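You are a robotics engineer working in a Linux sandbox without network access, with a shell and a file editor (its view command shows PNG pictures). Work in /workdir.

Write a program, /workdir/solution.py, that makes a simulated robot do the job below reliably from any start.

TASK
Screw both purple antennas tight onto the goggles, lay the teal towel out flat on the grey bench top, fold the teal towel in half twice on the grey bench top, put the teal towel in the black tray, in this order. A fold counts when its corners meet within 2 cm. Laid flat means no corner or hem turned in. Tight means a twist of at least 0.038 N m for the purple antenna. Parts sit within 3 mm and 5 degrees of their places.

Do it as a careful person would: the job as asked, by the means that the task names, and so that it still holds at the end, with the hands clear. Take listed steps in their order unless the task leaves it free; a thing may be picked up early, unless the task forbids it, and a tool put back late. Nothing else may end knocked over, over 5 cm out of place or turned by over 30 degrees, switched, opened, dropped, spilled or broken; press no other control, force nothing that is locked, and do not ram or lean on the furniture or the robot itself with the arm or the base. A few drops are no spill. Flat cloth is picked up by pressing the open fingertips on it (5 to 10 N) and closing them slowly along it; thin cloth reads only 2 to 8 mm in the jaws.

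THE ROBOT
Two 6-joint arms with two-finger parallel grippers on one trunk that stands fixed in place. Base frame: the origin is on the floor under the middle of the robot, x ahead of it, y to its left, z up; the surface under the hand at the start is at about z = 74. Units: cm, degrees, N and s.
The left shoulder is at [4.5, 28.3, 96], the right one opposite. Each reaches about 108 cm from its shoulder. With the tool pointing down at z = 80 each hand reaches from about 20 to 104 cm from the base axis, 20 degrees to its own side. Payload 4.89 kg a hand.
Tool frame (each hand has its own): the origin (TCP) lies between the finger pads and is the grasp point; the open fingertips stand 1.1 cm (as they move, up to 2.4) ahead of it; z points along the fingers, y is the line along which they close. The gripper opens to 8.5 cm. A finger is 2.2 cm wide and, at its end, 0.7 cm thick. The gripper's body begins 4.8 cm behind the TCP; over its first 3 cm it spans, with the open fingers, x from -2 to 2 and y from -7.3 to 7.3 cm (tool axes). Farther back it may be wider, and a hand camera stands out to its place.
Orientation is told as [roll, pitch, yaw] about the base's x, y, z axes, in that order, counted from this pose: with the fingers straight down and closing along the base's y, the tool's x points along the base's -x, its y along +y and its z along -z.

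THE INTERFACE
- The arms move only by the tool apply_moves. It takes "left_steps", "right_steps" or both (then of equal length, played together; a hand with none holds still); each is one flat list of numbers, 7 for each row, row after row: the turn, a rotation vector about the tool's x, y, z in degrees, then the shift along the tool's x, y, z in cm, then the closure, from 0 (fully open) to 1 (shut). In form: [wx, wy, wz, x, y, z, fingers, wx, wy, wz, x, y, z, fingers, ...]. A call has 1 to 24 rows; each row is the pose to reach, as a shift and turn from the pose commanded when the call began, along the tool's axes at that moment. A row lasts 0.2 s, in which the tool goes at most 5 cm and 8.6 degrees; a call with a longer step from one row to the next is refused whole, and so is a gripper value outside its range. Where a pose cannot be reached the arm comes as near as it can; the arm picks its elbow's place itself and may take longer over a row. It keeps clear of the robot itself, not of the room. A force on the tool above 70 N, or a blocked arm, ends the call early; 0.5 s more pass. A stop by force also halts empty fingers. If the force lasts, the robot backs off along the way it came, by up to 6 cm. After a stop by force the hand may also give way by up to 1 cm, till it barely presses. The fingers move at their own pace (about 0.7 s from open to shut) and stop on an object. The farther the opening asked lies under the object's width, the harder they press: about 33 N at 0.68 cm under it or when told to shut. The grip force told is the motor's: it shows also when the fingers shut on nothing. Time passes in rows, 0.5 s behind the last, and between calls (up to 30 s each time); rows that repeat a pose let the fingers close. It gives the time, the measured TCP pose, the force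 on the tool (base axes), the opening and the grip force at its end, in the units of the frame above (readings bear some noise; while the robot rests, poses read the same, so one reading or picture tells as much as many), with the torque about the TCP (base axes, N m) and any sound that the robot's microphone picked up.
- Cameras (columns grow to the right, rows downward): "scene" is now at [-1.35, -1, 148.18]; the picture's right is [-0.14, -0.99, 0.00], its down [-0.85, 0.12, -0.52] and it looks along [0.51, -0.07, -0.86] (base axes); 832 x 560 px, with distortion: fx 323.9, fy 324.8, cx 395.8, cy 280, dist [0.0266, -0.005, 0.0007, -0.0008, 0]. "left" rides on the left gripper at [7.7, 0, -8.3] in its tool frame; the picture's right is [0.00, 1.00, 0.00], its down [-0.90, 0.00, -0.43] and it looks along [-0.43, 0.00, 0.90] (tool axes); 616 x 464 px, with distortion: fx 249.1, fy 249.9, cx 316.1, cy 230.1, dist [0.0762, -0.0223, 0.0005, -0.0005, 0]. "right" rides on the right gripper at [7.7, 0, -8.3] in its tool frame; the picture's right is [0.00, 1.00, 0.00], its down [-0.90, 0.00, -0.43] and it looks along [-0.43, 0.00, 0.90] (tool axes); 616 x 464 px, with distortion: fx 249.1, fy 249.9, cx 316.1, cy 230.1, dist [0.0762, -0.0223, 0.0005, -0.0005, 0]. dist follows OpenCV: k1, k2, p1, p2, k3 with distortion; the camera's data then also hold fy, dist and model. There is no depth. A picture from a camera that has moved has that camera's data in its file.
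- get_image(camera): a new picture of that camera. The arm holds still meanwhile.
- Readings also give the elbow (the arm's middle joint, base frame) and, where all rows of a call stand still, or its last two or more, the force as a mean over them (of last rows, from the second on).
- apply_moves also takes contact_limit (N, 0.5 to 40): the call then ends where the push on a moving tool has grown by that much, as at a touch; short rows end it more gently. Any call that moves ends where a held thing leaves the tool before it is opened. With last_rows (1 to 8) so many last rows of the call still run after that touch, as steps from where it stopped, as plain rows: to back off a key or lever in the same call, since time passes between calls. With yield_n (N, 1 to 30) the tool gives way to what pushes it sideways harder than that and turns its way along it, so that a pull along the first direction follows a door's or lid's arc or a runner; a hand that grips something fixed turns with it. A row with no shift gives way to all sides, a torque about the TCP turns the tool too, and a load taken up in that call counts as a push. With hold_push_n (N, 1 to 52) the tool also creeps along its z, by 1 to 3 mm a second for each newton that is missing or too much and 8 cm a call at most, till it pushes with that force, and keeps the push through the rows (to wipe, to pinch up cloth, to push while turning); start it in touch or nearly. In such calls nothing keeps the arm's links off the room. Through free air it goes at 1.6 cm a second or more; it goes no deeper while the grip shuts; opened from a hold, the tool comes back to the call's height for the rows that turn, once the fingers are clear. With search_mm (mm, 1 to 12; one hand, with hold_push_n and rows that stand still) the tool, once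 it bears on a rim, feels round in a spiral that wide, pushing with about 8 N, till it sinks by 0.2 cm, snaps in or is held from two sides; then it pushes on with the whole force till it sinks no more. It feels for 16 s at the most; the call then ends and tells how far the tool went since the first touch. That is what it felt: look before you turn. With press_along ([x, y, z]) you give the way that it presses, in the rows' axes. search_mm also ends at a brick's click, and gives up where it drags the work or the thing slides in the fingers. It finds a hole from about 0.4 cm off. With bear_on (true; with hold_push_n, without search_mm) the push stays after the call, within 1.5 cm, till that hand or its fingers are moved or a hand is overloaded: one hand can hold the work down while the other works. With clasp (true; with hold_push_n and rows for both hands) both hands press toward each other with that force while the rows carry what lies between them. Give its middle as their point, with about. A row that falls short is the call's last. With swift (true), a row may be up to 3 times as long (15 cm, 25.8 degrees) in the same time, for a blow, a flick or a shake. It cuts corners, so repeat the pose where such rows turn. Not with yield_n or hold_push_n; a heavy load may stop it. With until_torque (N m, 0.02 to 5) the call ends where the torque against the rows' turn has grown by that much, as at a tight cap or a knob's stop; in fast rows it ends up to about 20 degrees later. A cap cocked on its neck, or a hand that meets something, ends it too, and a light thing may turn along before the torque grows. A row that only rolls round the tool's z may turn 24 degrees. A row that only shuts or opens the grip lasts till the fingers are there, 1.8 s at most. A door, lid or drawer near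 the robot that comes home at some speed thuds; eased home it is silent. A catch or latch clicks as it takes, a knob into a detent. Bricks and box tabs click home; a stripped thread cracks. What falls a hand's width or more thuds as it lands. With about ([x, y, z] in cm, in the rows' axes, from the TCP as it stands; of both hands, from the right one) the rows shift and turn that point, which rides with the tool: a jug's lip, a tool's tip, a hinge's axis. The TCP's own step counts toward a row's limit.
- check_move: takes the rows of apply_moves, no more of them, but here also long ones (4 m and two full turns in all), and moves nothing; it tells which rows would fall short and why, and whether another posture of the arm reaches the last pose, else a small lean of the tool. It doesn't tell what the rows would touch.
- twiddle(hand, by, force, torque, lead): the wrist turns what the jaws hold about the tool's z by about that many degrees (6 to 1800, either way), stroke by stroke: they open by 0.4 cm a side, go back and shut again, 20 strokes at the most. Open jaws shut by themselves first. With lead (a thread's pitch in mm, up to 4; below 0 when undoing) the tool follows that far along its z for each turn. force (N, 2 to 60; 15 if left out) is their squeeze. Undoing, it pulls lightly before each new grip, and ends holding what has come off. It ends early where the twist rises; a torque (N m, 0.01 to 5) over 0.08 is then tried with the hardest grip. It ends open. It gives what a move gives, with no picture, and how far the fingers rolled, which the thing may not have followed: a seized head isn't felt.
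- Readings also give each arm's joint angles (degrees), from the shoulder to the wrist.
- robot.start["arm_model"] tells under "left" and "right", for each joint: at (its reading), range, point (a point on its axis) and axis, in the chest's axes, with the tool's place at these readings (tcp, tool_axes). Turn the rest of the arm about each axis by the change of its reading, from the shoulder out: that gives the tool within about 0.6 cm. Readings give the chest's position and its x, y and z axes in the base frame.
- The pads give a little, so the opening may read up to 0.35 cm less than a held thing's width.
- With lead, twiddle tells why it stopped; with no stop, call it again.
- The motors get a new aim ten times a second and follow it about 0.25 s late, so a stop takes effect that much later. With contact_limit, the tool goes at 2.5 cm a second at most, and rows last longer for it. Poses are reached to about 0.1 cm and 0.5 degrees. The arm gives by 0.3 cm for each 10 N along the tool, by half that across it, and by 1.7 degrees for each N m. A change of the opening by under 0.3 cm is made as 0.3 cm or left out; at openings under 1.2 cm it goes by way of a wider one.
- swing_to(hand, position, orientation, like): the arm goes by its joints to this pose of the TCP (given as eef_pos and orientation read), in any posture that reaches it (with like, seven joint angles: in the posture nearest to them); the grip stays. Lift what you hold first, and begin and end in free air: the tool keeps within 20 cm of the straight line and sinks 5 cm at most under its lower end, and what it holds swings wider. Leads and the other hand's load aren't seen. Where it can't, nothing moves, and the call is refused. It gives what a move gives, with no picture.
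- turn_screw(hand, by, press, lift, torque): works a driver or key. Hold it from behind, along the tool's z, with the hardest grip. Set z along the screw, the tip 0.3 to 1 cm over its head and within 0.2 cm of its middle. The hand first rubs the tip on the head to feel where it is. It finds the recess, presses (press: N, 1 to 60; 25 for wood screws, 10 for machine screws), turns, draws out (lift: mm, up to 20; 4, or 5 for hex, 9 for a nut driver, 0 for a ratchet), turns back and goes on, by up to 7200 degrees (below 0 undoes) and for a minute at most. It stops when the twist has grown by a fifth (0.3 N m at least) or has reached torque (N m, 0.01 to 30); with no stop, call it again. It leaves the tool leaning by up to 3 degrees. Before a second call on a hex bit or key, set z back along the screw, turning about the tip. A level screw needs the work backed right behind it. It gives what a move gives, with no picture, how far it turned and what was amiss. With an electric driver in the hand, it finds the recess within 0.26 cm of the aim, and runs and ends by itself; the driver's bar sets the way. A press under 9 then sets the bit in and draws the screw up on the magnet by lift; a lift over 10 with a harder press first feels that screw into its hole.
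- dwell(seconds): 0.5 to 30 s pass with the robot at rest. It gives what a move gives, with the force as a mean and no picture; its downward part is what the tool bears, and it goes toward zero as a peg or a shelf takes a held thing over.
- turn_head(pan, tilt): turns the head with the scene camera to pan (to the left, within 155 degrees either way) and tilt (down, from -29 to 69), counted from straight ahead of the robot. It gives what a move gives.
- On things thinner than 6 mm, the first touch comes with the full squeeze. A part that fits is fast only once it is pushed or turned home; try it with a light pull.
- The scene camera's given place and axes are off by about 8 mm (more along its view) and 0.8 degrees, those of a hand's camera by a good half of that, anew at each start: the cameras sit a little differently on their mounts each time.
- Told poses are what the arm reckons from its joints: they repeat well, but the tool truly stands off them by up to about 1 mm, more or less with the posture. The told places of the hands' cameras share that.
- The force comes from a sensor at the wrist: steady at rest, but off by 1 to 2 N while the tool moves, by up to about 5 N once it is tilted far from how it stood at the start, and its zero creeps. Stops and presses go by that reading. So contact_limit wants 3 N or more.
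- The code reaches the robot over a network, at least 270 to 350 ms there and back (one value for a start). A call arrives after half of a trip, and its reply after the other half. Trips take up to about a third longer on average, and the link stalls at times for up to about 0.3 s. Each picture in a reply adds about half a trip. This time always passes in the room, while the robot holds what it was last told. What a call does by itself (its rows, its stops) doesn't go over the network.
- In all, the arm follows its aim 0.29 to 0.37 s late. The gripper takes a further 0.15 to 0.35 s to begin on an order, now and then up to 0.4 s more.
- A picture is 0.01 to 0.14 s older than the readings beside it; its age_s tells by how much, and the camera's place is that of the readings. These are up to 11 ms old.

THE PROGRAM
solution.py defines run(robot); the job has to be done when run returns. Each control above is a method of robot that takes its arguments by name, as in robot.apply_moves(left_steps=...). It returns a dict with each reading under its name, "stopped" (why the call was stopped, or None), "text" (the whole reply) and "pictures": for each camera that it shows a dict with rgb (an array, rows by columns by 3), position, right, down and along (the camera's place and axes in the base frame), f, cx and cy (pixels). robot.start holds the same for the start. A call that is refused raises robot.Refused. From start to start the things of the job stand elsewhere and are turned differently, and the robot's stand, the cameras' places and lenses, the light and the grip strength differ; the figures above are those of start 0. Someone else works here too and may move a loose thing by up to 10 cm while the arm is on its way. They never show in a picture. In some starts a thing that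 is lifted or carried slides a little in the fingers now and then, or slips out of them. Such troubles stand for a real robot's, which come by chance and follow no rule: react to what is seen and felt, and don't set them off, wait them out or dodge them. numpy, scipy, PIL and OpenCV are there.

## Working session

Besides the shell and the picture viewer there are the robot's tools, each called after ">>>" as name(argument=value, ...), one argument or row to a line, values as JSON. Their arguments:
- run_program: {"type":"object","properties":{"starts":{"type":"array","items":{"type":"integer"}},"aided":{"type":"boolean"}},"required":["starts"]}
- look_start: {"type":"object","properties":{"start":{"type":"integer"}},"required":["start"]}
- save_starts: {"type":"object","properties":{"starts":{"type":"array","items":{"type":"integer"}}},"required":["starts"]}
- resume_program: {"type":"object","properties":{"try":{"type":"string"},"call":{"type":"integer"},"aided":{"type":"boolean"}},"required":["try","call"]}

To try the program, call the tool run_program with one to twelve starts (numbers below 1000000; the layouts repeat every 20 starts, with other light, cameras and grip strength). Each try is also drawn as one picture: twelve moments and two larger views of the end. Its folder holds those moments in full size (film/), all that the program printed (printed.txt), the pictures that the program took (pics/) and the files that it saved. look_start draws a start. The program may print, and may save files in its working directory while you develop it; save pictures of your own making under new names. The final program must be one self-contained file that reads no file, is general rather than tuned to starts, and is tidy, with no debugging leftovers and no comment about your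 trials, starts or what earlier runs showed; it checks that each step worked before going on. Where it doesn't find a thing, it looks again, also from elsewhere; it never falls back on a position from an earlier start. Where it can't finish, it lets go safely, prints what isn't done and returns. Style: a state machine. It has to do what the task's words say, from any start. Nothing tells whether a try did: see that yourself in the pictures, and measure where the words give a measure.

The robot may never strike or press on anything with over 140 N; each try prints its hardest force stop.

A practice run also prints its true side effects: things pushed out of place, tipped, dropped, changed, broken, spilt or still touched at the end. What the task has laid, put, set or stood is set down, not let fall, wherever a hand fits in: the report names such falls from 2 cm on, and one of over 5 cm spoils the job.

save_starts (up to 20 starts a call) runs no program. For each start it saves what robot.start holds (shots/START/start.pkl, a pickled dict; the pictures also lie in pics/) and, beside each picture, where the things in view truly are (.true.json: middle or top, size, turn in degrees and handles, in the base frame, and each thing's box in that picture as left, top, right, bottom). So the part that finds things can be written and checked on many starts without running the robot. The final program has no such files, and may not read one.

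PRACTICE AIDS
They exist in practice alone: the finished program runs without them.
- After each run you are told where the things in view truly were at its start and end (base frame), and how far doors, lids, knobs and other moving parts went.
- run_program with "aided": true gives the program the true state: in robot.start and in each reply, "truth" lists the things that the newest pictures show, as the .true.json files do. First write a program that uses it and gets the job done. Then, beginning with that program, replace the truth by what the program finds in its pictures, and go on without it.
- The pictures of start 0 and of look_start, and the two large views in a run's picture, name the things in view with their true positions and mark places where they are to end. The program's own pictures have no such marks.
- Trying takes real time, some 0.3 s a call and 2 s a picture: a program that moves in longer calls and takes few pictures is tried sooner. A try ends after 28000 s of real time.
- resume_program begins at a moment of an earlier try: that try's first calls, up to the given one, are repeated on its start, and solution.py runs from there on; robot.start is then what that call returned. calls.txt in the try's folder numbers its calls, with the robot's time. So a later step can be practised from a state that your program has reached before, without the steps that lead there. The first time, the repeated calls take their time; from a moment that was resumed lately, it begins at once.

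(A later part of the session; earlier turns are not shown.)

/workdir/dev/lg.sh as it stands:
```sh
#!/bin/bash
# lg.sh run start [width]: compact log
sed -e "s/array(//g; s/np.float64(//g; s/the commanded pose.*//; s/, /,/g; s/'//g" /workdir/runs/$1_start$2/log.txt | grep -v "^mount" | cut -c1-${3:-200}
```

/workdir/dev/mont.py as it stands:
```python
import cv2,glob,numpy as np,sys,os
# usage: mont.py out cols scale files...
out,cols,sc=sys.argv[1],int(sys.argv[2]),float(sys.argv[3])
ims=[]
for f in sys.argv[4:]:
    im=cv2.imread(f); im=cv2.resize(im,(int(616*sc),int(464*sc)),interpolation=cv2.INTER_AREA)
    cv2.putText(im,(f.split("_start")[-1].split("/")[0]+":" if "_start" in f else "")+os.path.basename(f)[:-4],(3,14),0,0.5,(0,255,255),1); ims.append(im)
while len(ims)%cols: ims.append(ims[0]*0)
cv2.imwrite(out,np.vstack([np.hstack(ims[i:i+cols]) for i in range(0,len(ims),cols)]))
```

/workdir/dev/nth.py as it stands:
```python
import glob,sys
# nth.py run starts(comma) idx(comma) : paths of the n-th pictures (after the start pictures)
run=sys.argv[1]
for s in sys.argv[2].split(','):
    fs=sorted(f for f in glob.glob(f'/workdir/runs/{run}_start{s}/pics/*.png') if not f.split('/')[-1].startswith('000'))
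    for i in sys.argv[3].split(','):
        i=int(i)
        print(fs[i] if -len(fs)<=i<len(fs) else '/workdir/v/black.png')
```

```bash
cd /workdir; for s in 1 17; do echo "== $s"; dev/lg.sh 011 $s 260 | grep -v "^   \|left the tool"; done
```

```text
== 1
variant 5 bite 0.9 lean 0 stow 2 37.0 -16.605238887635778
LOOK [ 51.7 -10. ] ([[49.5,-8.0,74.3],[43.7,-19.6,74.9],[57.8,-6.9,74.3],[43.0,0.7,74.3]],0.24,82.6)
STATE 0 t 8 sides [24.5 19.8 18.9  9.4] misfit 3.1 creased 29.6 area 298 []
PINCH [(left,[ 60.9,-17.8]),0.47)] t 33.4 ([[49.5,-8.0,74.3],[43.7,-19.6,74.9],[58.7,-7.6,74.3],[43.0,0.7,74.3]],0.23,82.5)
TAIL [45.3 -1.9] 99 88 len 41.3 ([[45.1,-2.0,74.3],[41.7,15.1,74.3],[40.6,31.5,74.3],[46.4,8.4,76.6]],0.39,79.5)
PINCH [(left,[45.2,-2. ]),0.4)] t 70.7 ([[45.3,-1.0,78.8],[41.7,15.1,74.3],[40.7,31.5,74.3],[46.4,8.4,76.4]],0.38,78.9)
TAIL [ 42.1 -11.1] 95 87 len 50.7 ([[46.1,39.8,78.4],[44.9,16.5,74.3],[42.1,-11.2,74.3],[51.4,5.1,74.3]],0.58,78.4)
PINCH [(right,[ 42.1,-11.1]),0.72)] t 104.1 ([[46.1,39.8,78.4],[44.9,16.5,74.3],[42.0,-11.4,76.9],[51.4,5.2,74.3]],0.57,78.4)
LOOK [48.2  8. ] ([[36.6,33.6,75.4],[60.1,17.7,75.2],[37.5,-18.0,75.4],[60.7,-2.2,75.1]],0.58,76.4)
STATE 0 t 118 sides [52.5 21.2 52.5 19. ] misfit 12.7 creased 23.9 area 723 [0.95,0.33]
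PINCH [(right,[60.4,-2.3]),0.25),(left,[36.8,33.2]),0.87)] t 148.4 ([[36.6,33.1,78.0],[59.8,18.0,75.2],[38.3,-18.2,75.3],[59.5,-2.0,77.0]],0.55,78.5)
TAUT 40.0:0.4(42.0) 40.4:0.8(42.4) 40.8:0.8(42.8) 41.2:1.1(43.1) 41.6:2.5(43.5) 42.0:3.8(44.0) [0.51,0.21]
LAID [[66.42,26.06,76.67]),[ 66.38,-15.6 , 76.6 ])] ([[66.5,28.0,75.9],[42.9,28.4,74.3],[37.5,-14.9,74.3],[66.4,-15.6,75.0]],0.91,76.4)
LOOK [53.9  6.4] ([[69.6,25.3,77.1],[42.9,28.4,74.3],[37.5,-14.9,74.3],[66.6,-15.6,75.1]],0.93,77.1)
STATE 0 t 181 sides [30.  38.9 27.5 43.9] misfit 4.1 creased 6.7 area 1185 [0.33,0.3]
PINCH [(left,[42.7,28. ]),0.29),(right,[ 37.5,-14.7]),0.36)] t 195.2 ([[69.2,26.0,76.1],[43.1,27.3,76.5],[38.0,-14.2,77.0],[66.6,-15.7,74.9]],0.91,78.1)
TAUT 41.6:0.2(42.0) 42.0:0.4(42.3) 42.4:0.5(42.7) 42.8:1.5(43.1) 43.2:2.0(43.5) 43.6:3.1(43.9) [0.29,0.32]
LAID [[38.01,26.96,76.71]),[ 38.05,-16.32, 76.74])] ([[65.9,27.1,74.3],[37.9,27.0,74.5],[37.9,-16.5,75.0],[67.0,-16.6,74.6]],0.96,76.2)
LOOK [52.2  5.4] ([[66.0,27.0,74.3],[37.3,26.6,74.3],[37.5,-15.9,74.7],[67.0,-16.6,74.7]],0.98,74.9)
STATE 0 t 226 sides [42.1 29.8 43.5 28.5] misfit 1.3 creased 0.0 area 1249 [1.0,1.0]
PINCH [(left,[ 37.8,-15.8]),0.44),(right,[ 66.9,-16.3]),0.25)] t 247.0 ([[66.1,26.9,74.3],[37.2,26.5,74.3],[38.0,-15.8,77.3],[66.3,-15.6,76.7]],0.92,78.5)
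TAUT 27.7:1.5(28.4) 28.1:2.8(28.7) 28.5:4.2(29.0) [0.4,0.25]
 hang [33.         -1.72771306] ([[33.7,-11.0,78.0],[35.8,17.1,81.9],[32.7,13.0,120.6],[32.9,-16.0,119.9]],0.09,121.7)
 touch ([[37.1,-10.4,74.3],[43.6,17.5,74.9],[40.6,12.9,113.6],[40.9,-15.9,113.0]],0.13,114.6)
 turn ([[37.6,-10.5,74.3],[45.9,17.7,75.4],[63.4,12.9,93.6],[63.9,-15.8,93.2]],0.6,94.6)
UNDER {left: [45.54258007,16.94672577]),right: [ 38.06584855,-10.80979762])} ([[37.6,-10.5,74.3],[45.9,17.7,75.4],[49.5,13.0,83.3],[50.1,-15.8,82.8]],0.54,84.4)
PLACED [[45.79,16.62,76.98]),[ 38.54,-10.59, 76.96])] ([[37.6,-10.5,74.3],[45.7,18.0,74.2],[45.4,17.3,75.7],[38.6,-10.6,75.1]],0.48,77.2)
LOOK [51.3  1.4] ([[37.5,-10.4,74.3],[46.1,17.9,75.2],[44.9,16.9,76.7],[38.6,-10.4,75.5]],0.49,77.1)
STATE 1 t 279 sides [22.  28.9 20.4 30. ] misfit 0.5 creased 0.8 area 625 []
PINCH [(left,[ 37.5,-10.3]),0.32),(right,[ 58.4,-14.9]),0.55)] t 300.9 ([[39.2,-9.2,76.5],[45.9,17.8,75.1],[45.2,17.1,76.0],[39.5,-8.9,77.6]],0.46,79.2)
TAUT 18.8:-0.2(0.0) 19.2:1.3(0.0) 19.6:3.4(0.0) [0.32,0.47]
 hang [33.         -5.58028908] ([[33.3,4.0,105.4],[36.1,3.5,78.8],[35.8,4.4,80.1],[33.6,3.8,106.5]],0.1,107.9)
 touch ([[41.2,3.9,98.4],[38.8,3.2,74.3],[42.5,4.2,74.3],[41.5,3.7,99.5]],0.13,100.9)
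 turn ([[56.8,3.9,85.6],[39.0,3.2,74.4],[43.6,4.0,74.3],[57.2,3.7,86.7]],0.32,88.2)
UNDER {left: [39.01225651, 2.65327867]),right: [ 43.83112975,-14.46729803])} ([[50.1,3.9,82.4],[39.0,3.2,74.4],[43.6,4.0,74.3],[50.4,3.6,83.5]],0.28,85.0)
PLACED [[39.54, 3.63,77.22]),[ 45.01,-14.92, 77.55])] ([[39.8,3.5,75.0],[38.3,2.8,74.2],[42.5,3.7,74.3],[40.2,3.3,76.1]],0.24,79.2)
LOOK [45.9 -6. ] ([[39.4,3.1,74.9],[37.1,2.0,74.3],[41.8,3.2,74.3],[38.9,2.9,76.3]],0.25,79.3)
STATE 2 t 334 sides [20.3 12.6 21.7 18.8] misfit 1.4 creased 0.8 area 318 []
  closed t 349.7 [42.74,2.24,77.5] [0.6,0.1,-71.1] F [0.5,1.4,8.4] w 1.92 gf 19.3 
STOWED t 361.6 [34.31,-56.86,78.05] [-0.2,-0.3,0.0] F [3.4,0.4,12.5] w 1.37 gf 17.8  ([[32.5,-57.4,74.8],[34.8,-62.3,75.5],[33.3,-56.7,74.5],[32.9,-57.6,75.3]],0.22,79.4)
END ([[32.4,-58.1,75.1],[32.8,-62.9,74.7],[33.6,-56.9,74.7],[32.6,-59.3,75.7]],0.25,79.0)
== 17
variant 2 bite 0.6 lean 30 stow 2 37.0 -8.517119191866037
LOOK [52.7  0.9] ([[52.4,1.2,74.3],[44.0,-9.0,74.7],[60.8,-0.2,75.3],[49.3,14.2,74.3]],0.25,82.0)
STATE 0 t 7 sides [15.6 17.3 14.4 26.7] misfit 2.5 creased 62.6 area 307 []
PINCH [(left,[49.8,14.2]),0.39)] t 20.3 ([[52.4,1.2,74.3],[44.0,-9.0,74.7],[61.1,-0.1,74.9],[49.7,14.5,76.3]],0.24,81.3)
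TAIL [52.1 -0.7] 70 96 len 48.6 ([[37.7,15.0,74.3],[51.9,-1.5,75.3],[44.9,25.9,74.3],[46.0,49.4,76.0]],0.41,78.4)
PINCH [(right,[52.1,-0.8]),0.39)] t 44.5 ([[37.8,14.9,74.3],[52.2,-1.8,77.9],[44.9,25.9,74.3],[46.0,49.4,76.0]],0.4,79.7)
LOOK [46.7 16. ] ([[59.5,6.0,74.3],[34.7,-9.4,74.4],[58.2,25.4,74.3],[35.3,40.8,76.3]],0.58,76.9)
STATE 0 t 59 sides [23.1 39.4 19.6 50.2] misfit 11.8 creased 33.6 area 729 [1.0]
STOP stopped in row 6 (left hand): the force on the tool passed its limit at 70 N (the readings are from after the stop); 
STOP stopped in row 2 (left hand): the force on the tool passed its limit at 70 N (the readings are from after the stop); 
PINCH [(right,[59.1, 5.9]),0.31),(left,[34.4,41.6]),0.25)] t 84.5 ([[58.7,5.9,76.4],[34.7,-9.4,74.3],[57.9,25.6,74.3],[34.7,40.6,78.6]],0.56,79.5)
TAUT 41.3:0.4(42.3) 41.7:0.9(42.7) 42.1:0.8(43.0) 42.5:1.4(43.3) 42.9:1.9(43.7) 43.3:2.6(44.1) 43.7:4.0(44.5) [0.25,0.28]
LAID [[66.37,35.06,76.67]),[66.34,-8.3 ,76.64])] ([[66.4,-8.4,74.5],[37.3,-7.6,74.3],[40.0,36.0,74.3],[66.6,35.7,76.6]],0.94,77.3)
LOOK [53.  13.8] ([[66.3,-8.3,74.3],[37.2,-7.6,74.3],[40.0,36.0,74.3],[68.4,34.3,74.8]],0.98,74.9)
STATE 0 t 119 sides [29.3 42.1 29.1 43.6] misfit 1.1 creased 0.0 area 1251 [1.0,1.0]
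PINCH [(left,[40. ,35.7]),0.31),(right,[37.3,-7.2]),0.25)] t 142.3 ([[66.3,-8.4,74.3],[37.6,-6.8,76.6],[40.1,35.4,76.9],[68.4,34.3,74.8]],0.95,78.1)
TAUT 42.0:0.6(42.3) 42.4:0.8(42.7) 42.8:1.5(43.1) 43.2:2.5(43.4) 43.6:3.5(43.8) [0.31,0.25]
LAID [[38.09,35.05,76.7 ]),[38.09,-8.28,76.73])] ([[67.1,-9.2,74.3],[38.0,-8.3,74.7],[37.9,35.2,74.9],[67.0,34.6,74.8]],0.99,75.7)
LOOK [53.2 12.8] ([[67.1,-9.2,74.3],[37.7,-8.0,74.5],[37.9,34.7,75.0],[66.9,34.6,74.8]],1.0,75.1)
STATE 0 t 170 sides [29.7 43.5 29.1 42.1] misfit 0.9 creased 0.0 area 1260 [1.0,1.0]
PINCH [(left,[38.1,-7.8]),0.25),(right,[67. ,-8.8]),0.36)] t 184.7 ([[66.6,-8.6,76.4],[38.3,-7.4,76.5],[37.7,34.4,74.8],[67.2,34.3,74.8]],0.95,77.7)
TAUT 28.2:0.5(28.3) 28.6:1.1(28.7) 29.0:2.3(29.0) 29.4:3.8(29.4) [0.2,0.31]
 hang [33.          6.32652101] ([[32.9,-8.3,119.9],[33.0,21.1,119.8],[29.5,22.1,79.2],[35.3,-6.5,78.1]],0.1,120.7)
 touch ([[39.9,-8.1,113.2],[40.0,21.0,113.2],[33.6,22.6,74.3],[35.4,-6.8,74.3]],0.19,113.5)
 turn ([[63.4,-8.1,93.1],[63.4,20.9,93.1],[35.0,22.9,74.3],[35.4,-6.8,74.3]],0.71,93.7)
UNDER {left: [34.98725418,22.5927896 ]),right: [35.38311661,-6.49207641])} ([[50.0,-8.2,82.7],[50.0,20.9,82.7],[35.0,22.9,74.3],[35.4,-6.8,74.3]],0.64,83.5)
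PLACED [[35.36,22.62,76.95]),[35.67,-6.5 ,76.95])] ([[35.7,-6.5,75.0],[35.3,22.7,74.9],[34.7,22.9,74.2],[35.2,-6.7,74.3]],0.51,75.8)
LOOK [45.8  7.6] ([[35.5,-6.0,74.9],[35.4,22.7,75.2],[34.8,22.7,74.3],[35.1,-6.7,74.3]],0.51,75.7)
STATE 1 t 221 sides [29.3 21.6 30.2 21.8] misfit 0.3 creased 0.0 area 647 []
PINCH [(left,[35.3,-6.5]),0.31),(right,[56.5,-6.9]),0.81)] t 246.4 ([[36.5,-5.4,76.8],[35.4,22.7,75.1],[34.8,22.7,74.3],[36.1,-5.8,76.4]],0.47,78.7)
TAUT 19.4:0.5(0.0) 19.8:2.5(0.0) 20.2:4.0(0.0) [0.28,0.45]
 hang [33.         2.2908573] ([[33.4,11.9,105.9],[33.0,11.1,79.3],[30.3,10.9,77.7],[32.9,12.4,105.5]],0.09,107.2)
 touch ([[40.5,11.8,98.9],[38.1,11.7,74.3],[32.8,11.1,74.7],[39.9,12.3,98.8]],0.16,99.9)
 turn ([[56.6,11.9,86.1],[39.3,11.5,74.3],[34.6,11.3,74.4],[56.1,12.3,85.8]],0.39,87.2)
UNDER {left: [35.02715501,11.27263087]),right: [38.66706578,-7.75583436])} ([[50.4,11.8,83.0],[39.2,11.5,74.3],[34.6,11.2,74.4],[50.0,12.3,82.7]],0.34,84.3)
PLACED [[35.73,11.61,77.28]),[39.59,-7.88,77.31])] ([[36.2,11.3,75.6],[38.6,11.6,74.3],[34.1,11.2,74.7],[35.7,11.6,75.3]],0.27,78.2)
LOOK [44.1  1.6] ([[35.7,10.7,75.5],[38.5,11.2,74.3],[34.0,10.3,74.5],[35.7,10.9,74.8]],0.28,78.1)
STATE 2 t 280 sides [22.  15.  21.3 18.2] misfit 1.1 creased 1.6 area 352 []
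  closed t 294.3 [41.16,11.66,77.54] [0.4,0.0,-74.9] F [-1.7,1.4,9.2] w 1.68 gf 29.5 
STOWED t 306.5 [33.5,-46.92,78.12] [0.0,-0.6,-0.2] F [3.4,0.1,12.0] w 1.48 gf 24.6  ([[33.1,-48.9,75.5],[34.2,-47.1,74.5],[35.8,-49.1,74.6],[33.0,-49.1,74.9]],0.22,79.5)
END ([[32.0,-51.6,76.8],[33.1,-49.3,74.7],[34.6,-52.4,74.7],[31.5,-51.7,76.1]],0.25,79.3)
```

```bash
cd /workdir && for s in 0 6 7 8 9; do echo "== $s $(head -1 runs/011_start$s/log.txt | cut -c1-40)"; dev/lg.sh 011 $s 330 | grep -v "^   \|left the tool" | awk '/STATE 0/{buf=""} {buf=buf"\n"$0} END{print buf}' | grep -v "TAUT\| touch\|UNDER"; done
```

```text
== 0 variant 8 bite 0.6 lean 0 stow 2 37.0 7.

STATE 0 t 211 sides [28.8 42.2 29.9 43.7] misfit 1.1 creased 0.1 area 1262 [1.0,1.0]
PINCH [(left,[38. , 8.1]),0.24),(right,[66.6, 8.1]),0.24)] t 231.7 ([[38.5,8.6,77.5],[66.3,8.4,76.4],[66.7,50.5,75.0],[37.3,51.3,74.3]],0.95,78.0)
 hang [33.         21.99984946] ([[33.2,36.7,120.8],[33.0,7.5,119.7],[36.8,9.2,78.2],[36.6,38.3,79.8]],0.08,121.3)
 turn ([[64.1,36.4,93.8],[63.8,7.5,92.8],[39.0,9.1,74.3],[42.5,38.2,75.9]],0.62,94.3)
PLACED [[42.86,37.86,76.89]),[39.54, 9.16,76.92])] ([[43.0,37.7,75.8],[39.4,9.1,74.8],[38.6,9.3,74.2],[42.1,38.7,74.2]],0.52,76.3)
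LOOK [51.4 22.5] ([[42.6,37.4,76.1],[39.4,9.2,75.1],[38.6,9.4,74.3],[42.5,38.4,75.3]],0.52,76.1)
STATE 1 t 267 sides [21.7 30.2 21.9 29.7] misfit 0.4 creased 0.0 area 654 []
PINCH [(left,[38.9, 9.4]),0.36),(right,[60.1, 7.1]),0.4)] t 289.0 ([[42.6,37.4,76.0],[40.3,10.6,77.5],[39.5,10.0,76.5],[42.4,38.4,75.3]],0.47,78.8)
 hang [33.         18.43895665] ([[35.4,27.8,79.7],[33.7,28.1,106.4],[32.9,28.9,105.4],[35.5,28.3,79.0]],0.09,107.5)
 turn ([[42.2,27.2,74.3],[57.4,27.9,86.6],[56.6,28.6,85.6],[38.0,28.2,74.3]],0.37,87.9)
PLACED [[39.12,28.31,77.17]),[41.71, 8.15,77.26])] ([[42.0,27.2,74.2],[39.8,27.8,76.1],[39.0,28.4,75.1],[37.9,28.3,74.3]],0.28,77.9)
LOOK [46.8 18.4] ([[42.0,27.2,74.3],[39.5,27.6,75.9],[39.6,28.5,74.8],[37.8,28.1,74.3]],0.28,77.9)
STATE 2 t 320 sides [21.6 15.6 22.6 18. ] misfit 2.0 creased 0.1 area 363 []
  closed t 335.5 [45.31,27.78,77.54] [-0.1,0.1,-82.0] F [-0.9,1.2,6.9] w 1.32 gf 29.5 
STOP the arm fell short t: 348.7 | left_eef_pos: [42.13,50.13,103.6] | left_orientation: [-0.2,0.2,-0.2] | left_ft_force: [-0.2,-0.7,-0.5] | left_torque: [0.12,-0.03,0.0] | left_gripper_width: 8.47 | left_grasp_force: 0.0 | left_joint angles: [-33.9,-18.7,0.0,121.1,102.1,90.0,-34.1] | left_elbow: [-4.89,33.78,136.3] | right_eef_
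SETBACK a move was stopped: the arm fell short t 348.7 [42.13,50.13,103.6] [-0.2,0.2,-0.2] F [-0.2,-0.7,-0.5] w 8.47 gf 0.0  t 348.7 [32.33,-41.71,80.1] [-0.1,-0.1,0.0] F [0.2,0.4,0.4] w 1.32 gf 29.3 
== 6 variant 3 bite 0.9 lean 30 stow 0 37.0 2

STATE 0 t 263 sides [28.9 43.2 29.3 41.7] misfit 1.2 creased 2.1 area 1237 [1.0,0.85]
PINCH [(left,[37.4, 3.9]),0.6),(right,[65.6, 2.8]),0.24)] t 285.4 ([[67.1,46.0,74.5],[37.6,45.9,74.3],[37.3,3.7,78.1],[65.0,3.4,76.5]],0.93,78.2)
 hang [33.         17.19057091] ([[36.5,5.5,78.0],[38.6,34.1,80.3],[32.5,31.8,121.6],[33.1,3.1,119.9]],0.1,121.6)
 turn ([[37.0,4.8,74.3],[42.2,33.1,74.3],[63.3,31.6,94.9],[63.4,3.2,93.1]],0.67,94.9)
PLACED [[38.81,33.23,77.14]),[35.72, 5.47,77.03])] ([[36.4,4.8,74.1],[41.7,33.2,74.2],[38.2,33.8,76.4],[35.8,5.5,75.1]],0.48,76.8)
LOOK [45.9 18.6] ([[36.4,4.9,74.3],[41.7,33.2,74.3],[38.3,33.3,77.3],[35.9,5.4,75.4]],0.49,77.3)
STATE 1 t 322 sides [22.1 29.8 19.8 29.9] misfit 0.4 creased 6.4 area 626 []
PINCH [(left,[34.4, 5.3]),0.69),(right,[54.9, 3.9]),0.81)] t 342.9 ([[36.1,6.7,76.5],[42.0,33.2,74.3],[39.7,33.7,77.0],[36.5,6.8,78.3]],0.42,79.5)
 hang [33.         13.79879145] ([[33.3,23.1,105.7],[32.9,23.0,79.4],[42.3,9.4,75.4],[36.8,20.6,100.8]],0.1,107.7)
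 turn ([[56.4,23.1,85.9],[39.6,25.5,74.3],[43.2,8.4,74.3],[61.4,17.2,76.6]],0.38,87.7)
PLACED [[40.1 ,23.87,77.31]),[38.17, 5.01,77.76])] ([[40.3,23.6,75.4],[39.5,26.5,74.3],[41.8,8.5,74.2],[50.3,16.8,76.8]],0.31,79.8)
LOOK [44.9 13. ] ([[40.0,23.6,75.4],[39.5,26.4,74.3],[41.9,8.6,74.3],[50.5,16.7,76.2]],0.31,80.0)
STATE 2 t 379 sides [19.8 23.1 15.5 24.2] misfit 3.1 creased 28.9 area 401 []
PINCH [(right,[39.6,26.6]),0.36)] t 399.6 ([[40.7,22.3,78.5],[40.2,25.5,78.0],[41.9,8.6,74.3],[50.6,16.7,76.1]],0.29,80.0)
STOP the arm fell short t: 412.7 | left_eef_pos: [41.85,49.99,103.85] | left_orientation: [0.3,0.1,0.0] | left_ft_force: [0.4,-0.1,0.6] | left_torque: [0.03,0.06,-0.01] | left_gripper_width: 8.52 | left_grasp_force: 0.0 | left_joint angles: [-33.7,-19.4,0.0,121.3,101.9,90.3,-33.8] | left_elbow: [-5.3,33.59,136.11] | right_eef_po
SETBACK a move was stopped: the arm fell short t 412.7 [41.85,49.99,103.85] [0.3,0.1,0.0] F [0.4,-0.1,0.6] w 8.52 gf 0.0  t 412.7 [31.41,-47.87,80.74] [-0.1,0.2,42.6] F [0.0,0.4,-0.3] w 0.36 gf 17.1 
== 7 variant 11 bite 0.9 lean 30 stow 2 37.0 

STATE 0 t 176 sides [42.1 29.3 43.6 29.9] misfit 1.0 creased 0.0 area 1268 [1.0,1.0]
PINCH [(left,[38.2, 2.2]),0.45),(right,[67. , 2.7]),0.45)] t 198.2 ([[66.7,3.1,76.5],[38.7,2.8,76.5],[36.8,44.3,74.5],[66.6,45.3,74.7]],0.94,78.1)
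 hang [33.         16.44192519] ([[32.8,1.5,120.1],[32.9,31.0,119.9],[29.8,30.6,80.0],[35.1,1.8,80.0]],0.12,121.1)
 turn ([[63.1,1.6,93.3],[63.3,30.8,93.3],[36.2,31.7,74.4],[37.9,2.0,74.3]],0.67,94.3)
PLACED [[36.89,31.26,76.96]),[38.25, 2.54,77.07])] ([[37.9,2.2,75.1],[36.8,31.4,74.9],[36.1,31.7,74.3],[37.4,2.2,74.3]],0.5,76.1)
LOOK [48.  17.4] ([[37.8,2.6,74.9],[36.3,30.9,75.1],[36.1,31.7,74.3],[37.3,2.1,74.3]],0.5,76.1)
STATE 1 t 237 sides [29.4 21.8 29.5 21.8] misfit 0.4 creased 0.0 area 644 []
PINCH [(left,[37.6, 2.3]),0.68),(right,[58.6, 3.2]),0.75)] t 259.3 ([[38.3,3.3,77.3],[36.3,30.4,74.9],[36.1,31.1,74.3],[38.5,3.1,77.3]],0.45,79.1)
 hang [33.        12.7062295] ([[32.8,22.5,106.4],[32.4,20.4,79.6],[32.6,19.6,77.5],[32.6,22.3,106.2]],0.09,107.5)
 turn ([[56.2,22.4,87.2],[39.9,21.5,74.7],[34.9,19.4,74.3],[56.2,22.4,86.7]],0.37,87.4)
PLACED [[36.14,20.4 ,77.34]),[40.66, 1.99,77.44])] ([[35.8,20.5,76.5],[39.0,21.3,74.3],[34.3,19.2,74.3],[35.9,20.5,76.1]],0.28,77.6)
LOOK [44.9 11.5] ([[36.3,19.8,75.8],[38.8,20.7,74.6],[34.2,17.6,74.3],[35.6,19.0,74.9]],0.28,78.0)
STATE 2 t 296 sides [20.4 16.5 22.2 18.7] misfit 1.9 creased 11.1 area 362 []
  closed t 311.4 [42.04,19.38,77.82] [0.2,0.1,-71.9] F [1.0,0.6,8.5] w 1.45 gf 22.9 
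STOWED t 323.8 [39.47,-46.83,77.99] [-0.2,-0.3,0.1] F [1.2,1.0,13.8] w 1.20 gf 17.3  ([[37.6,-48.5,75.2],[56.7,-49.0,74.7],[39.9,-52.5,74.8],[39.0,-50.3,75.6]],0.24,81.0)
END ([[37.3,-50.3,74.7],[56.7,-49.0,74.7],[40.4,-53.7,75.0],[39.2,-52.0,75.4]],0.26,80.9)
== 8 variant 7 bite 0.9 lean 30 stow 1 37.0 4

STATE 0 t 266 sides [43.7 29.4 41.8 29.4] misfit 1.1 creased 0.0 area 1255 [1.0,0.75]
PINCH [(left,[37.6, 5.2]),0.25),(right,[66.2, 5. ]),0.28)] t 282.4 ([[36.8,47.1,74.3],[66.3,47.6,75.0],[65.3,5.8,76.8],[38.0,5.6,78.0]],0.93,78.2)
 hang [33.        18.8958379] ([[36.3,34.0,79.9],[38.9,5.0,79.4],[33.3,4.9,120.1],[32.8,33.4,121.3]],0.1,121.3)
 turn ([[41.6,34.5,74.9],[40.3,5.0,74.3],[63.7,5.0,93.2],[63.3,33.5,94.2]],0.62,94.2)
PLACED [[41.78,33.89,77.01]),[40.85, 5.42,77.01])] ([[40.9,34.6,74.2],[40.1,4.9,74.3],[41.1,5.7,75.2],[41.5,34.1,76.4]],0.52,76.4)
LOOK [51.1 20. ] ([[39.9,33.4,74.7],[40.2,4.9,74.3],[40.8,5.8,75.6],[40.6,34.1,75.7]],0.51,75.9)
STATE 1 t 321 sides [29.2 21.7 30.1 21.9] misfit 0.3 creased 0.6 area 646 []
PINCH [(left,[40.5, 5. ]),0.35),(right,[62.1, 5. ]),0.72)] t 345.3 ([[39.8,33.3,74.6],[41.3,5.9,76.6],[41.5,6.2,78.4],[40.5,34.0,75.7]],0.47,79.3)
 hang [33.         15.05910974] ([[36.5,26.1,80.1],[32.6,25.6,105.5],[33.0,25.2,107.3],[38.0,26.9,80.6]],0.09,107.9)
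 turn ([[40.3,26.6,74.3],[55.7,25.5,86.1],[56.5,25.1,87.6],[43.2,26.3,74.3]],0.34,87.8)
PLACED [[41.26,25.92,77.28]),[41.76, 6.32,77.4 ])] ([[38.1,25.5,74.3],[40.7,26.4,75.5],[41.1,26.0,77.2],[42.5,26.2,74.1]],0.26,78.0)
LOOK [46.3 15.8] ([[37.4,25.1,74.3],[40.5,26.0,76.0],[41.6,26.1,77.5],[41.6,25.6,74.3]],0.28,77.5)
STATE 2 t 378 sides [19.9 17.  22.2 17.2] misfit 0.7 creased 10.1 area 354 []
  closed t 394.0 [46.48,24.48,77.74] [-0.4,-0.3,1.0] F [-0.2,-2.6,7.0] w 1.45 gf 22.2 
STOWED t 407.3 [40.17,-41.84,77.82] [-0.9,-0.3,90.4] F [6.4,-0.3,20.3] w 1.27 gf 17.6  ([[37.6,-51.0,74.7],[37.5,-46.7,77.2],[39.0,-45.7,79.2],[55.2,-34.4,77.8]],0.28,79.9)
END ([[38.2,-51.5,74.7],[37.3,-47.7,75.1],[37.4,-46.4,76.4],[55.4,-34.1,77.4]],0.29,79.7)
== 9 variant 9 bite 0.9 lean 0 stow 0 37.0 5.

STATE 0 t 222 sides [29.6 43.5 29.  41.7] misfit 1.1 creased 0.1 area 1248 [1.0,1.0]
PINCH [(left,[38. , 5.9]),0.24),(right,[66.7, 5.3]),0.4)] t 242.8 ([[37.8,48.1,74.3],[67.6,46.8,74.3],[66.2,5.6,78.1],[38.4,6.3,76.5]],0.91,78.1)
 hang [33.         19.84210033] ([[31.4,34.2,80.1],[34.8,5.5,79.8],[33.0,5.4,121.4],[33.0,34.2,119.9]],0.07,121.4)
 turn ([[40.1,35.2,74.7],[39.8,5.5,74.3],[63.6,5.6,94.4],[63.8,34.1,92.8]],0.63,94.4)
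PLACED [[40.48,34.48,77.03]),[39.93, 5.94,76.99])] ([[40.0,35.2,74.3],[39.2,5.6,74.3],[39.8,5.9,76.5],[40.4,34.5,74.8]],0.49,76.5)
LOOK [50.4 19.3] ([[40.0,35.2,74.3],[39.2,5.6,74.3],[38.6,6.3,76.8],[41.0,33.6,74.8]],0.5,76.8)
STATE 1 t 276 sides [21.4 30.3 22.2 29.5] misfit 0.7 creased 2.1 area 650 []
PINCH [(left,[39.4, 5.8]),0.44),(right,[58.8, 4.8]),0.68)] t 295.4 ([[40.1,34.2,74.3],[40.4,6.6,77.2],[39.5,5.9,78.6],[41.2,32.7,74.8]],0.43,79.4)
 hang [33.         15.71078392] ([[31.0,25.2,79.8],[32.7,24.7,106.3],[32.0,25.5,107.6],[33.0,26.5,83.4]],0.1,108.3)
 turn ([[38.7,25.4,74.3],[56.3,24.6,86.6],[55.6,25.5,87.9],[44.8,27.2,75.2]],0.35,88.6)
PLACED [[39.88,24.83,77.3 ]),[42.37, 7.81,77.3 ])] ([[38.1,25.4,74.3],[39.5,25.1,76.0],[38.6,25.9,77.3],[44.3,27.3,75.2]],0.27,78.2)
LOOK [47.6 15.8] ([[37.8,23.8,74.3],[39.4,23.8,74.9],[39.3,26.0,74.9],[43.8,26.5,75.2]],0.28,77.7)
STATE 2 t 327 sides [20.6 15.6 23.2 19.1] misfit 1.3 creased 0.0 area 369 []
PINCH [(right,[38.3,24.7]),0.8)] t 347.9 ([[38.2,24.5,76.6],[39.6,23.7,77.5],[38.5,24.7,77.6],[42.0,25.0,74.8]],0.24,80.2)
STOWED t 361.0 [38.87,-48.29,77.4] [0.2,-0.2,43.7] F [1.7,1.0,1.9] w 0.64 gf 28.0  ([[37.5,-49.7,75.1],[38.5,-48.6,76.1],[37.2,-50.0,76.2],[50.0,-33.6,74.7]],0.28,80.8)
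END ([[37.1,-49.2,74.7],[38.5,-49.2,75.6],[36.2,-49.3,75.3],[50.0,-33.6,74.7]],0.3,80.8)
```

```bash
cd /workdir && python3 dev/mont.py v/a.png 3 0.8 $(python3 dev/nth.py 011 17,9,1 -3,-2,-1)
```

```text
(no output)
```

View /workdir/v/a.png

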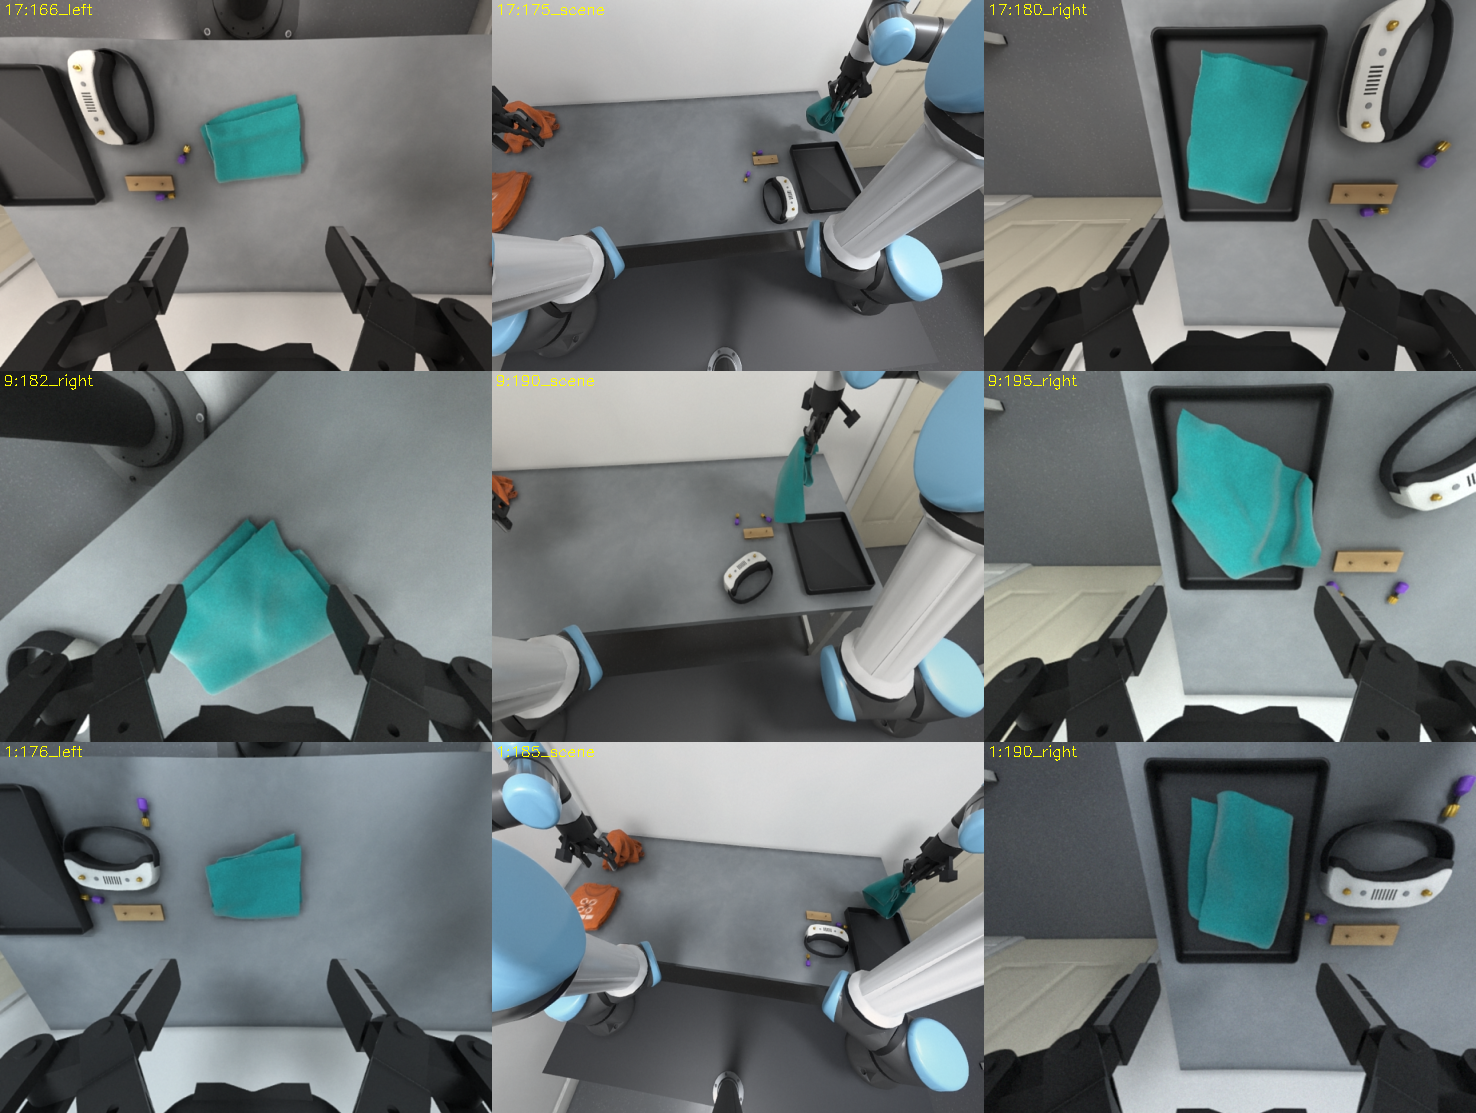

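```bash
cd /workdir && for s in 12 14 19; do echo "== $s $(head -1 runs/011_start$s/log.txt | cut -c1-60)"; dev/lg.sh 011 $s 190 | grep -v "^   \|TAUT\|LAID" | tail -n +3 | head -32; done; grep -h -A1 "70 N" runs/011_start{4,7,17}/log.txt | cut -c1-330 | grep -v "^--"
```

```text
== 12 variant 10 bite 0.6 lean 30 stow 1 37.0 9.014808320835758
STATE 0 t 7 sides [16.3 15.4 18.2 26.7] misfit 4.4 creased 74.8 area 320 []
STOP stopped in row 2 (left hand): the held thing left the tool; 
PINCH [(left,[63.4,14.8]),0.23)] t 27.1 ([[50.3,19.3,74.3],[42.4,7.8,74.6],[59.5,16.4,75.7],[47.7,30.5,74.3]],0.25,81.4)
TAIL [43.1 22.6] 107 53 len 42.5 ([[46.4,22.5,74.3],[46.2,34.2,75.1],[44.4,64.6,75.1],[40.8,42.1,74.3]],0.42,79.2)
PINCH [(left,[43. ,22.2]),0.74)] t 65.8 ([[45.2,24.5,76.7],[46.1,34.1,74.6],[40.6,67.5,74.3],[40.8,42.2,74.5]],0.41,79.7)
TAIL [55.5 21.6] 92 95 len 44.4 ([[46.0,61.9,74.3],[46.2,49.6,74.4],[55.3,21.0,75.1],[51.3,24.2,75.9]],0.4,78.5)
STOP stopped in row 1 (left hand): the held thing left the tool; 
PINCH [(left,[55.1,20.7]),0.47)] t 109.8 ([[45.2,61.9,75.7],[46.2,49.6,74.4],[55.3,20.7,76.5],[51.7,24.1,76.1]],0.4,77.8)
TAIL [48.4 16.2] 101 116 len 48.8 ([[48.3,15.8,74.8],[30.9,26.6,74.5],[46.0,66.5,77.1],[43.2,45.8,74.5]],0.56,78.0)
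PINCH [(right,[48.3,16.3]),0.59)] t 141.8 ([[46.3,19.4,78.1],[30.9,26.6,74.5],[46.0,66.4,77.0],[43.2,45.8,74.5]],0.53,78.1)
LOOK [48.2 33.3] ([[36.4,10.3,77.7],[60.4,23.1,74.8],[36.9,58.2,74.5],[58.9,40.8,74.3]],0.52,77.7)
STATE 0 t 158 sides [47.8 21.8 18.3 27.7] misfit 3.3 creased 81.9 area 635 [0.4]
PINCH [(left,[60.4,22.9]),0.27)] t 176.2 ([[38.8,7.9,76.5],[59.4,23.3,76.5],[37.0,58.2,74.5],[59.0,40.7,74.3]],0.52,78.1)
TAIL [46.3 21.2] 95 116 len 43.8 ([[39.2,46.6,74.3],[46.1,65.2,76.0],[33.7,26.0,80.1],[42.3,21.5,75.9]],0.5,80.1)
PINCH [(left,[46.1,19.7]),0.82)] t 216.6 ([[39.1,46.4,74.3],[46.5,64.4,74.5],[32.4,25.3,78.1],[44.5,22.4,78.0]],0.5,80.2)
TAIL [41.3 20.2] 81 93 len 45.0 ([[34.6,32.9,77.9],[42.4,19.7,74.7],[47.9,45.7,74.3],[46.4,63.2,77.6]],0.37,79.6)
STOP stopped in row 2 (left hand): the held thing left the tool; 
PINCH [(left,[40.8,19.4]),0.27)] t 258.8 ([[34.6,33.0,77.9],[40.9,19.6,76.6],[47.9,45.7,74.3],[39.9,66.4,75.6]],0.41,81.4)
TAIL [53.4 21.5] 105 127 len 44.1 ([[53.3,42.0,76.2],[46.1,66.6,76.3],[40.1,32.5,74.8],[50.3,25.5,74.3]],0.35,79.8)
PINCH [(right,[52.7,21.2]),0.82)] t 302.0 ([[53.4,41.2,75.6],[47.9,65.9,74.9],[40.3,32.0,74.8],[49.3,26.1,76.7]],0.34,80.0)
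SETBACK the towel is not in the fingers t 306.0 [69.96,53.03,101.21] [-0.1,0.1,82.1] F [0.1,0.0,0.0] w 0.00 gf 28.0  t 306.0 [69.9,9.27,101.27] [0.1,0.6,119.5] F [-0.2,-0.5,-1.2] w 0.82 gf 1
LOOK [63.8 21.3] ([[63.9,20.8,74.3],[57.4,37.6,74.3],[65.9,13.4,75.8],[67.7,11.7,76.5]],0.4,81.8)
STATE 0 t 320 sides [27.8 16.2 32.8 21.1] misfit 4.6 creased 53.0 area 514 []
PINCH [(left,[57.2,37.5]),0.39)] t 339.9 ([[63.8,20.8,74.3],[57.3,37.6,76.5],[65.9,13.4,75.8],[67.7,11.8,76.5]],0.36,81.8)
TAIL [46.  15.3] 95 78 len 49.8 ([[53.2,39.2,76.5],[46.1,66.6,75.9],[36.7,24.9,74.3],[45.9,14.9,74.3]],0.43,77.6)
PINCH [(right,[45.9,15.2]),0.27)] t 364.7 ([[53.2,39.2,76.4],[46.1,66.6,75.9],[36.8,24.9,74.3],[46.1,16.0,76.4]],0.42,78.1)
== 14 variant 1 bite 0.9 lean 0 stow 1 44.2 -9.088335145481544
STATE 0 t 8 sides [21.2 15.3 16.  25.4] misfit 4.3 creased 91.2 area 321 []
PINCH [(left,[61.5, 2.9]),0.39)] t 21.7 ([[66.9,-6.7,74.3],[59.9,-17.9,74.6],[77.8,-15.8,75.0],[61.4,3.0,76.5]],0.25,81.1)
TAIL [45.4 -1.7] 45 94 len 49.2 ([[60.9,7.1,75.7],[46.2,-2.6,76.0],[54.8,27.9,74.3],[53.4,48.6,76.4]],0.47,78.0)
PINCH [(right,[45.5,-1.8]),0.29)] t 56.5 ([[60.9,6.3,74.3],[45.6,-2.6,78.4],[54.8,27.9,74.3],[53.4,48.6,76.3]],0.48,80.4)
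LOOK [53.9 14.4] ([[66.5,4.0,74.3],[42.5,-10.3,76.6],[66.4,23.9,75.1],[44.6,40.6,74.9]],0.57,77.5)
STATE 0 t 73 sides [21.2 35.3 24.8 50.8] misfit 12.8 creased 29.8 area 710 [1.0,0.38]
PINCH [(right,[42.7,-9.1]),0.31),(left,[66.7,23.8]),0.0)] t 98.2 ([[65.1,3.1,74.3],[42.9,-10.2,79.6],[64.1,23.3,77.3],[44.6,40.6,75.0]],0.54,80.2)
SETBACK the towel is not in the fingers t 98.2 [65.81,23.6,78.61] [0.0,0.0,9.6] F [0.4,-0.3,-0.6] w 0.00 gf 31.6  t 98.2 [43.38,-7.36,78.88] [0.1,-0.2,69.3] F [0.0,-0.3,0.4] w 0.31 gf 44.8 
LOOK [53.3 14.5] ([[65.2,3.1,74.3],[41.4,-10.1,76.9],[65.6,23.2,76.1],[44.6,40.6,75.0]],0.56,77.9)
STATE 0 t 107 sides [20.  36.5 23.5 50.5] misfit 12.7 creased 28.1 area 696 [1.0,0.28]
PINCH [(right,[41.9,-8.8]),0.31),(left,[66.3,23.5]),0.21)] t 135.8 ([[64.3,2.6,74.3],[41.7,-9.2,80.5],[62.9,23.7,78.0],[44.6,40.6,75.0]],0.52,81.1)
STOP stopped in row 8 (left hand): the held thing left the tool; 
SETBACK a move was stopped: stopped in row 8 (left hand): the held thing left the tool; 
== 19 variant 10 bite 0.6 lean 30 stow 1 44.2 11.882746604620156
STATE 0 t 7 sides [17.1 16.6 16.5 25.8] misfit 5.3 creased 57.6 area 300 []
PINCH [(left,[58.4,31.1]),0.4)] t 28.3 ([[60.7,19.0,74.3],[54.9,6.8,74.7],[67.4,7.8,78.2],[58.4,31.2,76.2]],0.22,81.1)
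TAIL [60.6 20.2] 58 74 len 48.3 ([[45.7,29.0,74.3],[60.1,20.4,74.5],[53.1,50.3,74.3],[53.3,69.6,75.7]],0.47,78.1)
PINCH [(right,[60.7,20.3]),0.33)] t 54.0 ([[45.6,29.1,74.3],[60.8,20.5,76.4],[53.1,50.3,74.3],[53.3,69.6,75.7]],0.46,79.8)
LOOK [61.5 33.7] ([[73.2,13.6,74.3],[43.8,11.7,74.3],[79.6,30.7,74.4],[67.0,55.7,76.2]],0.58,77.0)
STATE 0 t 71 sides [24.9 36.9 18.8 49. ] misfit 11.6 creased 40.6 area 716 [0.93]
PINCH [(right,[73.1,13.6]),0.33),(left,[66.5,56.7]),0.25)] t 87.2 ([[72.8,13.9,76.4],[44.2,11.1,74.3],[79.5,31.0,74.4],[66.5,55.6,78.8]],0.57,79.5)
LOOK [60.  34.5] ([[73.7,12.8,74.3],[44.4,12.6,74.3],[47.1,56.3,74.3],[75.8,55.1,74.4]],0.97,75.1)
STATE 0 t 122 sides [30.1 42.  28.4 43.6] misfit 1.5 creased 0.1 area 1250 [1.0,1.0]
PINCH [(left,[47.3,56.1]),0.33),(right,[44.4,12.8]),0.25)] t 146.2 ([[73.6,12.6,74.3],[44.8,13.1,76.6],[47.4,55.7,76.9],[75.8,55.1,74.4]],0.92,78.1)
LOOK [60.1 34.1] ([[74.4,12.1,74.3],[45.0,12.8,74.5],[44.9,55.5,74.9],[74.3,56.0,74.5]],0.99,74.9)
STATE 0 t 175 sides [29.6 43.6 29.4 42.8] misfit 0.8 creased 0.0 area 1274 [1.0,1.0]
PINCH [(left,[45.3,12.9]),0.25),(right,[74.4,12.2]),0.33)] t 190.8 ([[74.0,12.6,76.4],[45.7,13.3,76.5],[44.8,55.5,74.8],[74.6,55.6,74.5]],0.96,77.4)
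 hang [40.2        26.69009239] ([[40.4,12.3,119.9],[40.0,41.4,120.0],[37.2,42.3,79.1],[40.1,13.3,78.0]],0.11,120.7)
 touch ([[47.4,12.4,113.2],[47.0,41.3,113.4],[41.2,42.8,74.3],[41.1,13.3,74.3]],0.23,113.5)
STOP the arm fell short t: 213.2 | left_eef_pos: [68.99,41.23,96.87] | left_orientation: [-11.6,11.7,-45.7] | left_ft_force: [-1.0,-4.5,-0.5] | left_torque: [0.18,-0.1,-0.07] | left_gripper_
SETBACK a move was stopped: the arm fell short t 213.2 [68.99,41.23,96.87] [-11.6,11.7,-45.7] F [-1.0,-4.5,-0.5] w 0.20 gf 27.4  t 213.2 [68.27,12.09,97.23] [12.2,11.6,46.9] F [0.0,3.4,-1.5]
LOOK [57.9 27.3] ([[66.3,13.0,74.9],[66.3,41.2,74.8],[41.9,43.1,74.3],[41.2,13.3,74.3]],0.77,76.7)
STATE 0 t 224 sides [32.9 30.  32.7 29.9] misfit 0.6 creased 42.1 area 984 []
PINCH [(left,[42.1,43. ]),0.4)] t 238.3 ([[66.2,13.0,74.9],[65.2,40.8,74.9],[42.6,42.4,76.6],[41.1,13.8,74.3]],0.72,77.9)
TAIL [57.6 15.4] 98 83 len 52.7 ([[57.4,15.4,74.8],[50.9,27.4,74.7],[53.2,68.8,76.2],[54.5,50.7,74.3]],0.5,77.0)
PINCH [(right,[57.6,15.5]),0.35)] t 264.6 ([[57.7,16.5,78.2],[50.9,27.4,74.7],[53.2,68.7,76.2],[54.5,50.7,74.3]],0.48,78.2)
LOOK [62.4 33.9] ([[43.5,12.4,74.4],[72.6,13.9,74.4],[70.3,56.0,74.6],[81.3,32.8,74.8]],0.58,76.8)
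STATE 0 t 282 sides [26.2 13.  57.2 56.6] misfit 12.2 creased 24.8 area 721 [1.0]
PINCH [(right,[72.5,13.9]),0.2),(left,[68.9,56.4]),0.4)] t 299.4 ([[43.7,12.1,74.6],[72.2,14.2,76.8],[69.0,55.5,76.5],[81.3,32.8,74.8]],0.58,79.1)
STOP stopped in row 6 (left hand): the force on the tool passed its limit at 70 N (the readings are from after the stop); the commanded pose is n t: 152.4 | left_eef_pos: [40.15, 36.1, 76.34] | left_orientation: [0.0, -0.3, -40.3] | left_ft_force: [0.1, -0.1, -0.2] | left_mean force: [-1.17, -0.09, 7.46] | left_torque: [0.01, 0.
    ['t 152.4 [40.15, 36.1, 76.34] [0.0, -0.3, -40.3] F [0.1, -0.1, -0.2] w 0.00 gf 33.1 stopped in row 6 (left hand', 't 152.4 [45.04, -5.71, 76.62] [0.0, -0.2, 51.5] F [-1.2, -0.9, 3.8] w 0.39 gf 37.3 stopped in row 6 (left hand']
STOP stopped in row 7 (left hand): the force on the tool passed its limit at 70 N (the readings are from after the stop); the commanded pose is n t: 87.5 | left_eef_pos: [36.48, 51.86, 76.4] | left_orientation: [0.4, -0.2, 107.0] | left_ft_force: [0.2, 0.2, 0.5] | left_mean force: [0.05, -1.26, 7.8] | left_torque: [-0.02, 0.0, -
    ['t 87.5 [59.11, 17.73, 76.42] [-0.1, 0.1, 169.4] F [0.5, -0.1, 0.4] w 0.65 gf 3.3 stopped in row 7 (left hand):', 't 87.5 [36.48, 51.86, 76.4] [0.4, -0.2, 107.0] F [0.2, 0.2, 0.5] w 0.33 gf 23.5 stopped in row 7 (left hand): ']
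STOP stopped in row 6 (left hand): the force on the tool passed its limit at 70 N (the readings are from after the stop); the commanded pose is n t: 78.2 | left_eef_pos: [35.01, 39.99, 76.44] | left_orientation: [0.1, 0.0, 110.1] | left_ft_force: [0.7, 0.6, -0.3] | left_mean force: [-0.37, 0.11, 7.63] | left_torque: [-0.07, 0.05
    ['t 78.2 [58.49, 5.95, 76.39] [0.0, 0.0, 166.6] F [-0.4, 0.1, 0.1] w 0.64 gf 1.8 stopped in row 6 (left hand): t', 't 78.2 [35.01, 39.99, 76.44] [0.1, 0.0, 110.1] F [0.7, 0.6, -0.3] w 0.73 gf 0.1 stopped in row 6 (left hand): ']
STOP stopped in row 2 (left hand): the force on the tool passed its limit at 70 N (the readings are from after the stop); the commanded pose is n t: 79.9 | left_eef_pos: [35.03, 39.97, 76.42] | left_orientation: [0.1, 0.0, 110.1] | left_ft_force: [-0.3, 0.1, -0.3] | left_mean force: [-1.22, -0.72, 10.05] | left_torque: [-0.06, -
    ['t 79.9 [58.47, 5.93, 76.41] [0.0, 0.1, 166.6] F [-0.4, 0.1, -0.3] w 0.36 gf 19.8 stopped in row 2 (left hand):', 't 79.9 [35.03, 39.97, 76.42] [0.1, 0.0, 110.1] F [-0.3, 0.1, -0.3] w 0.25 gf 29.4 stopped in row 2 (left hand)']
```

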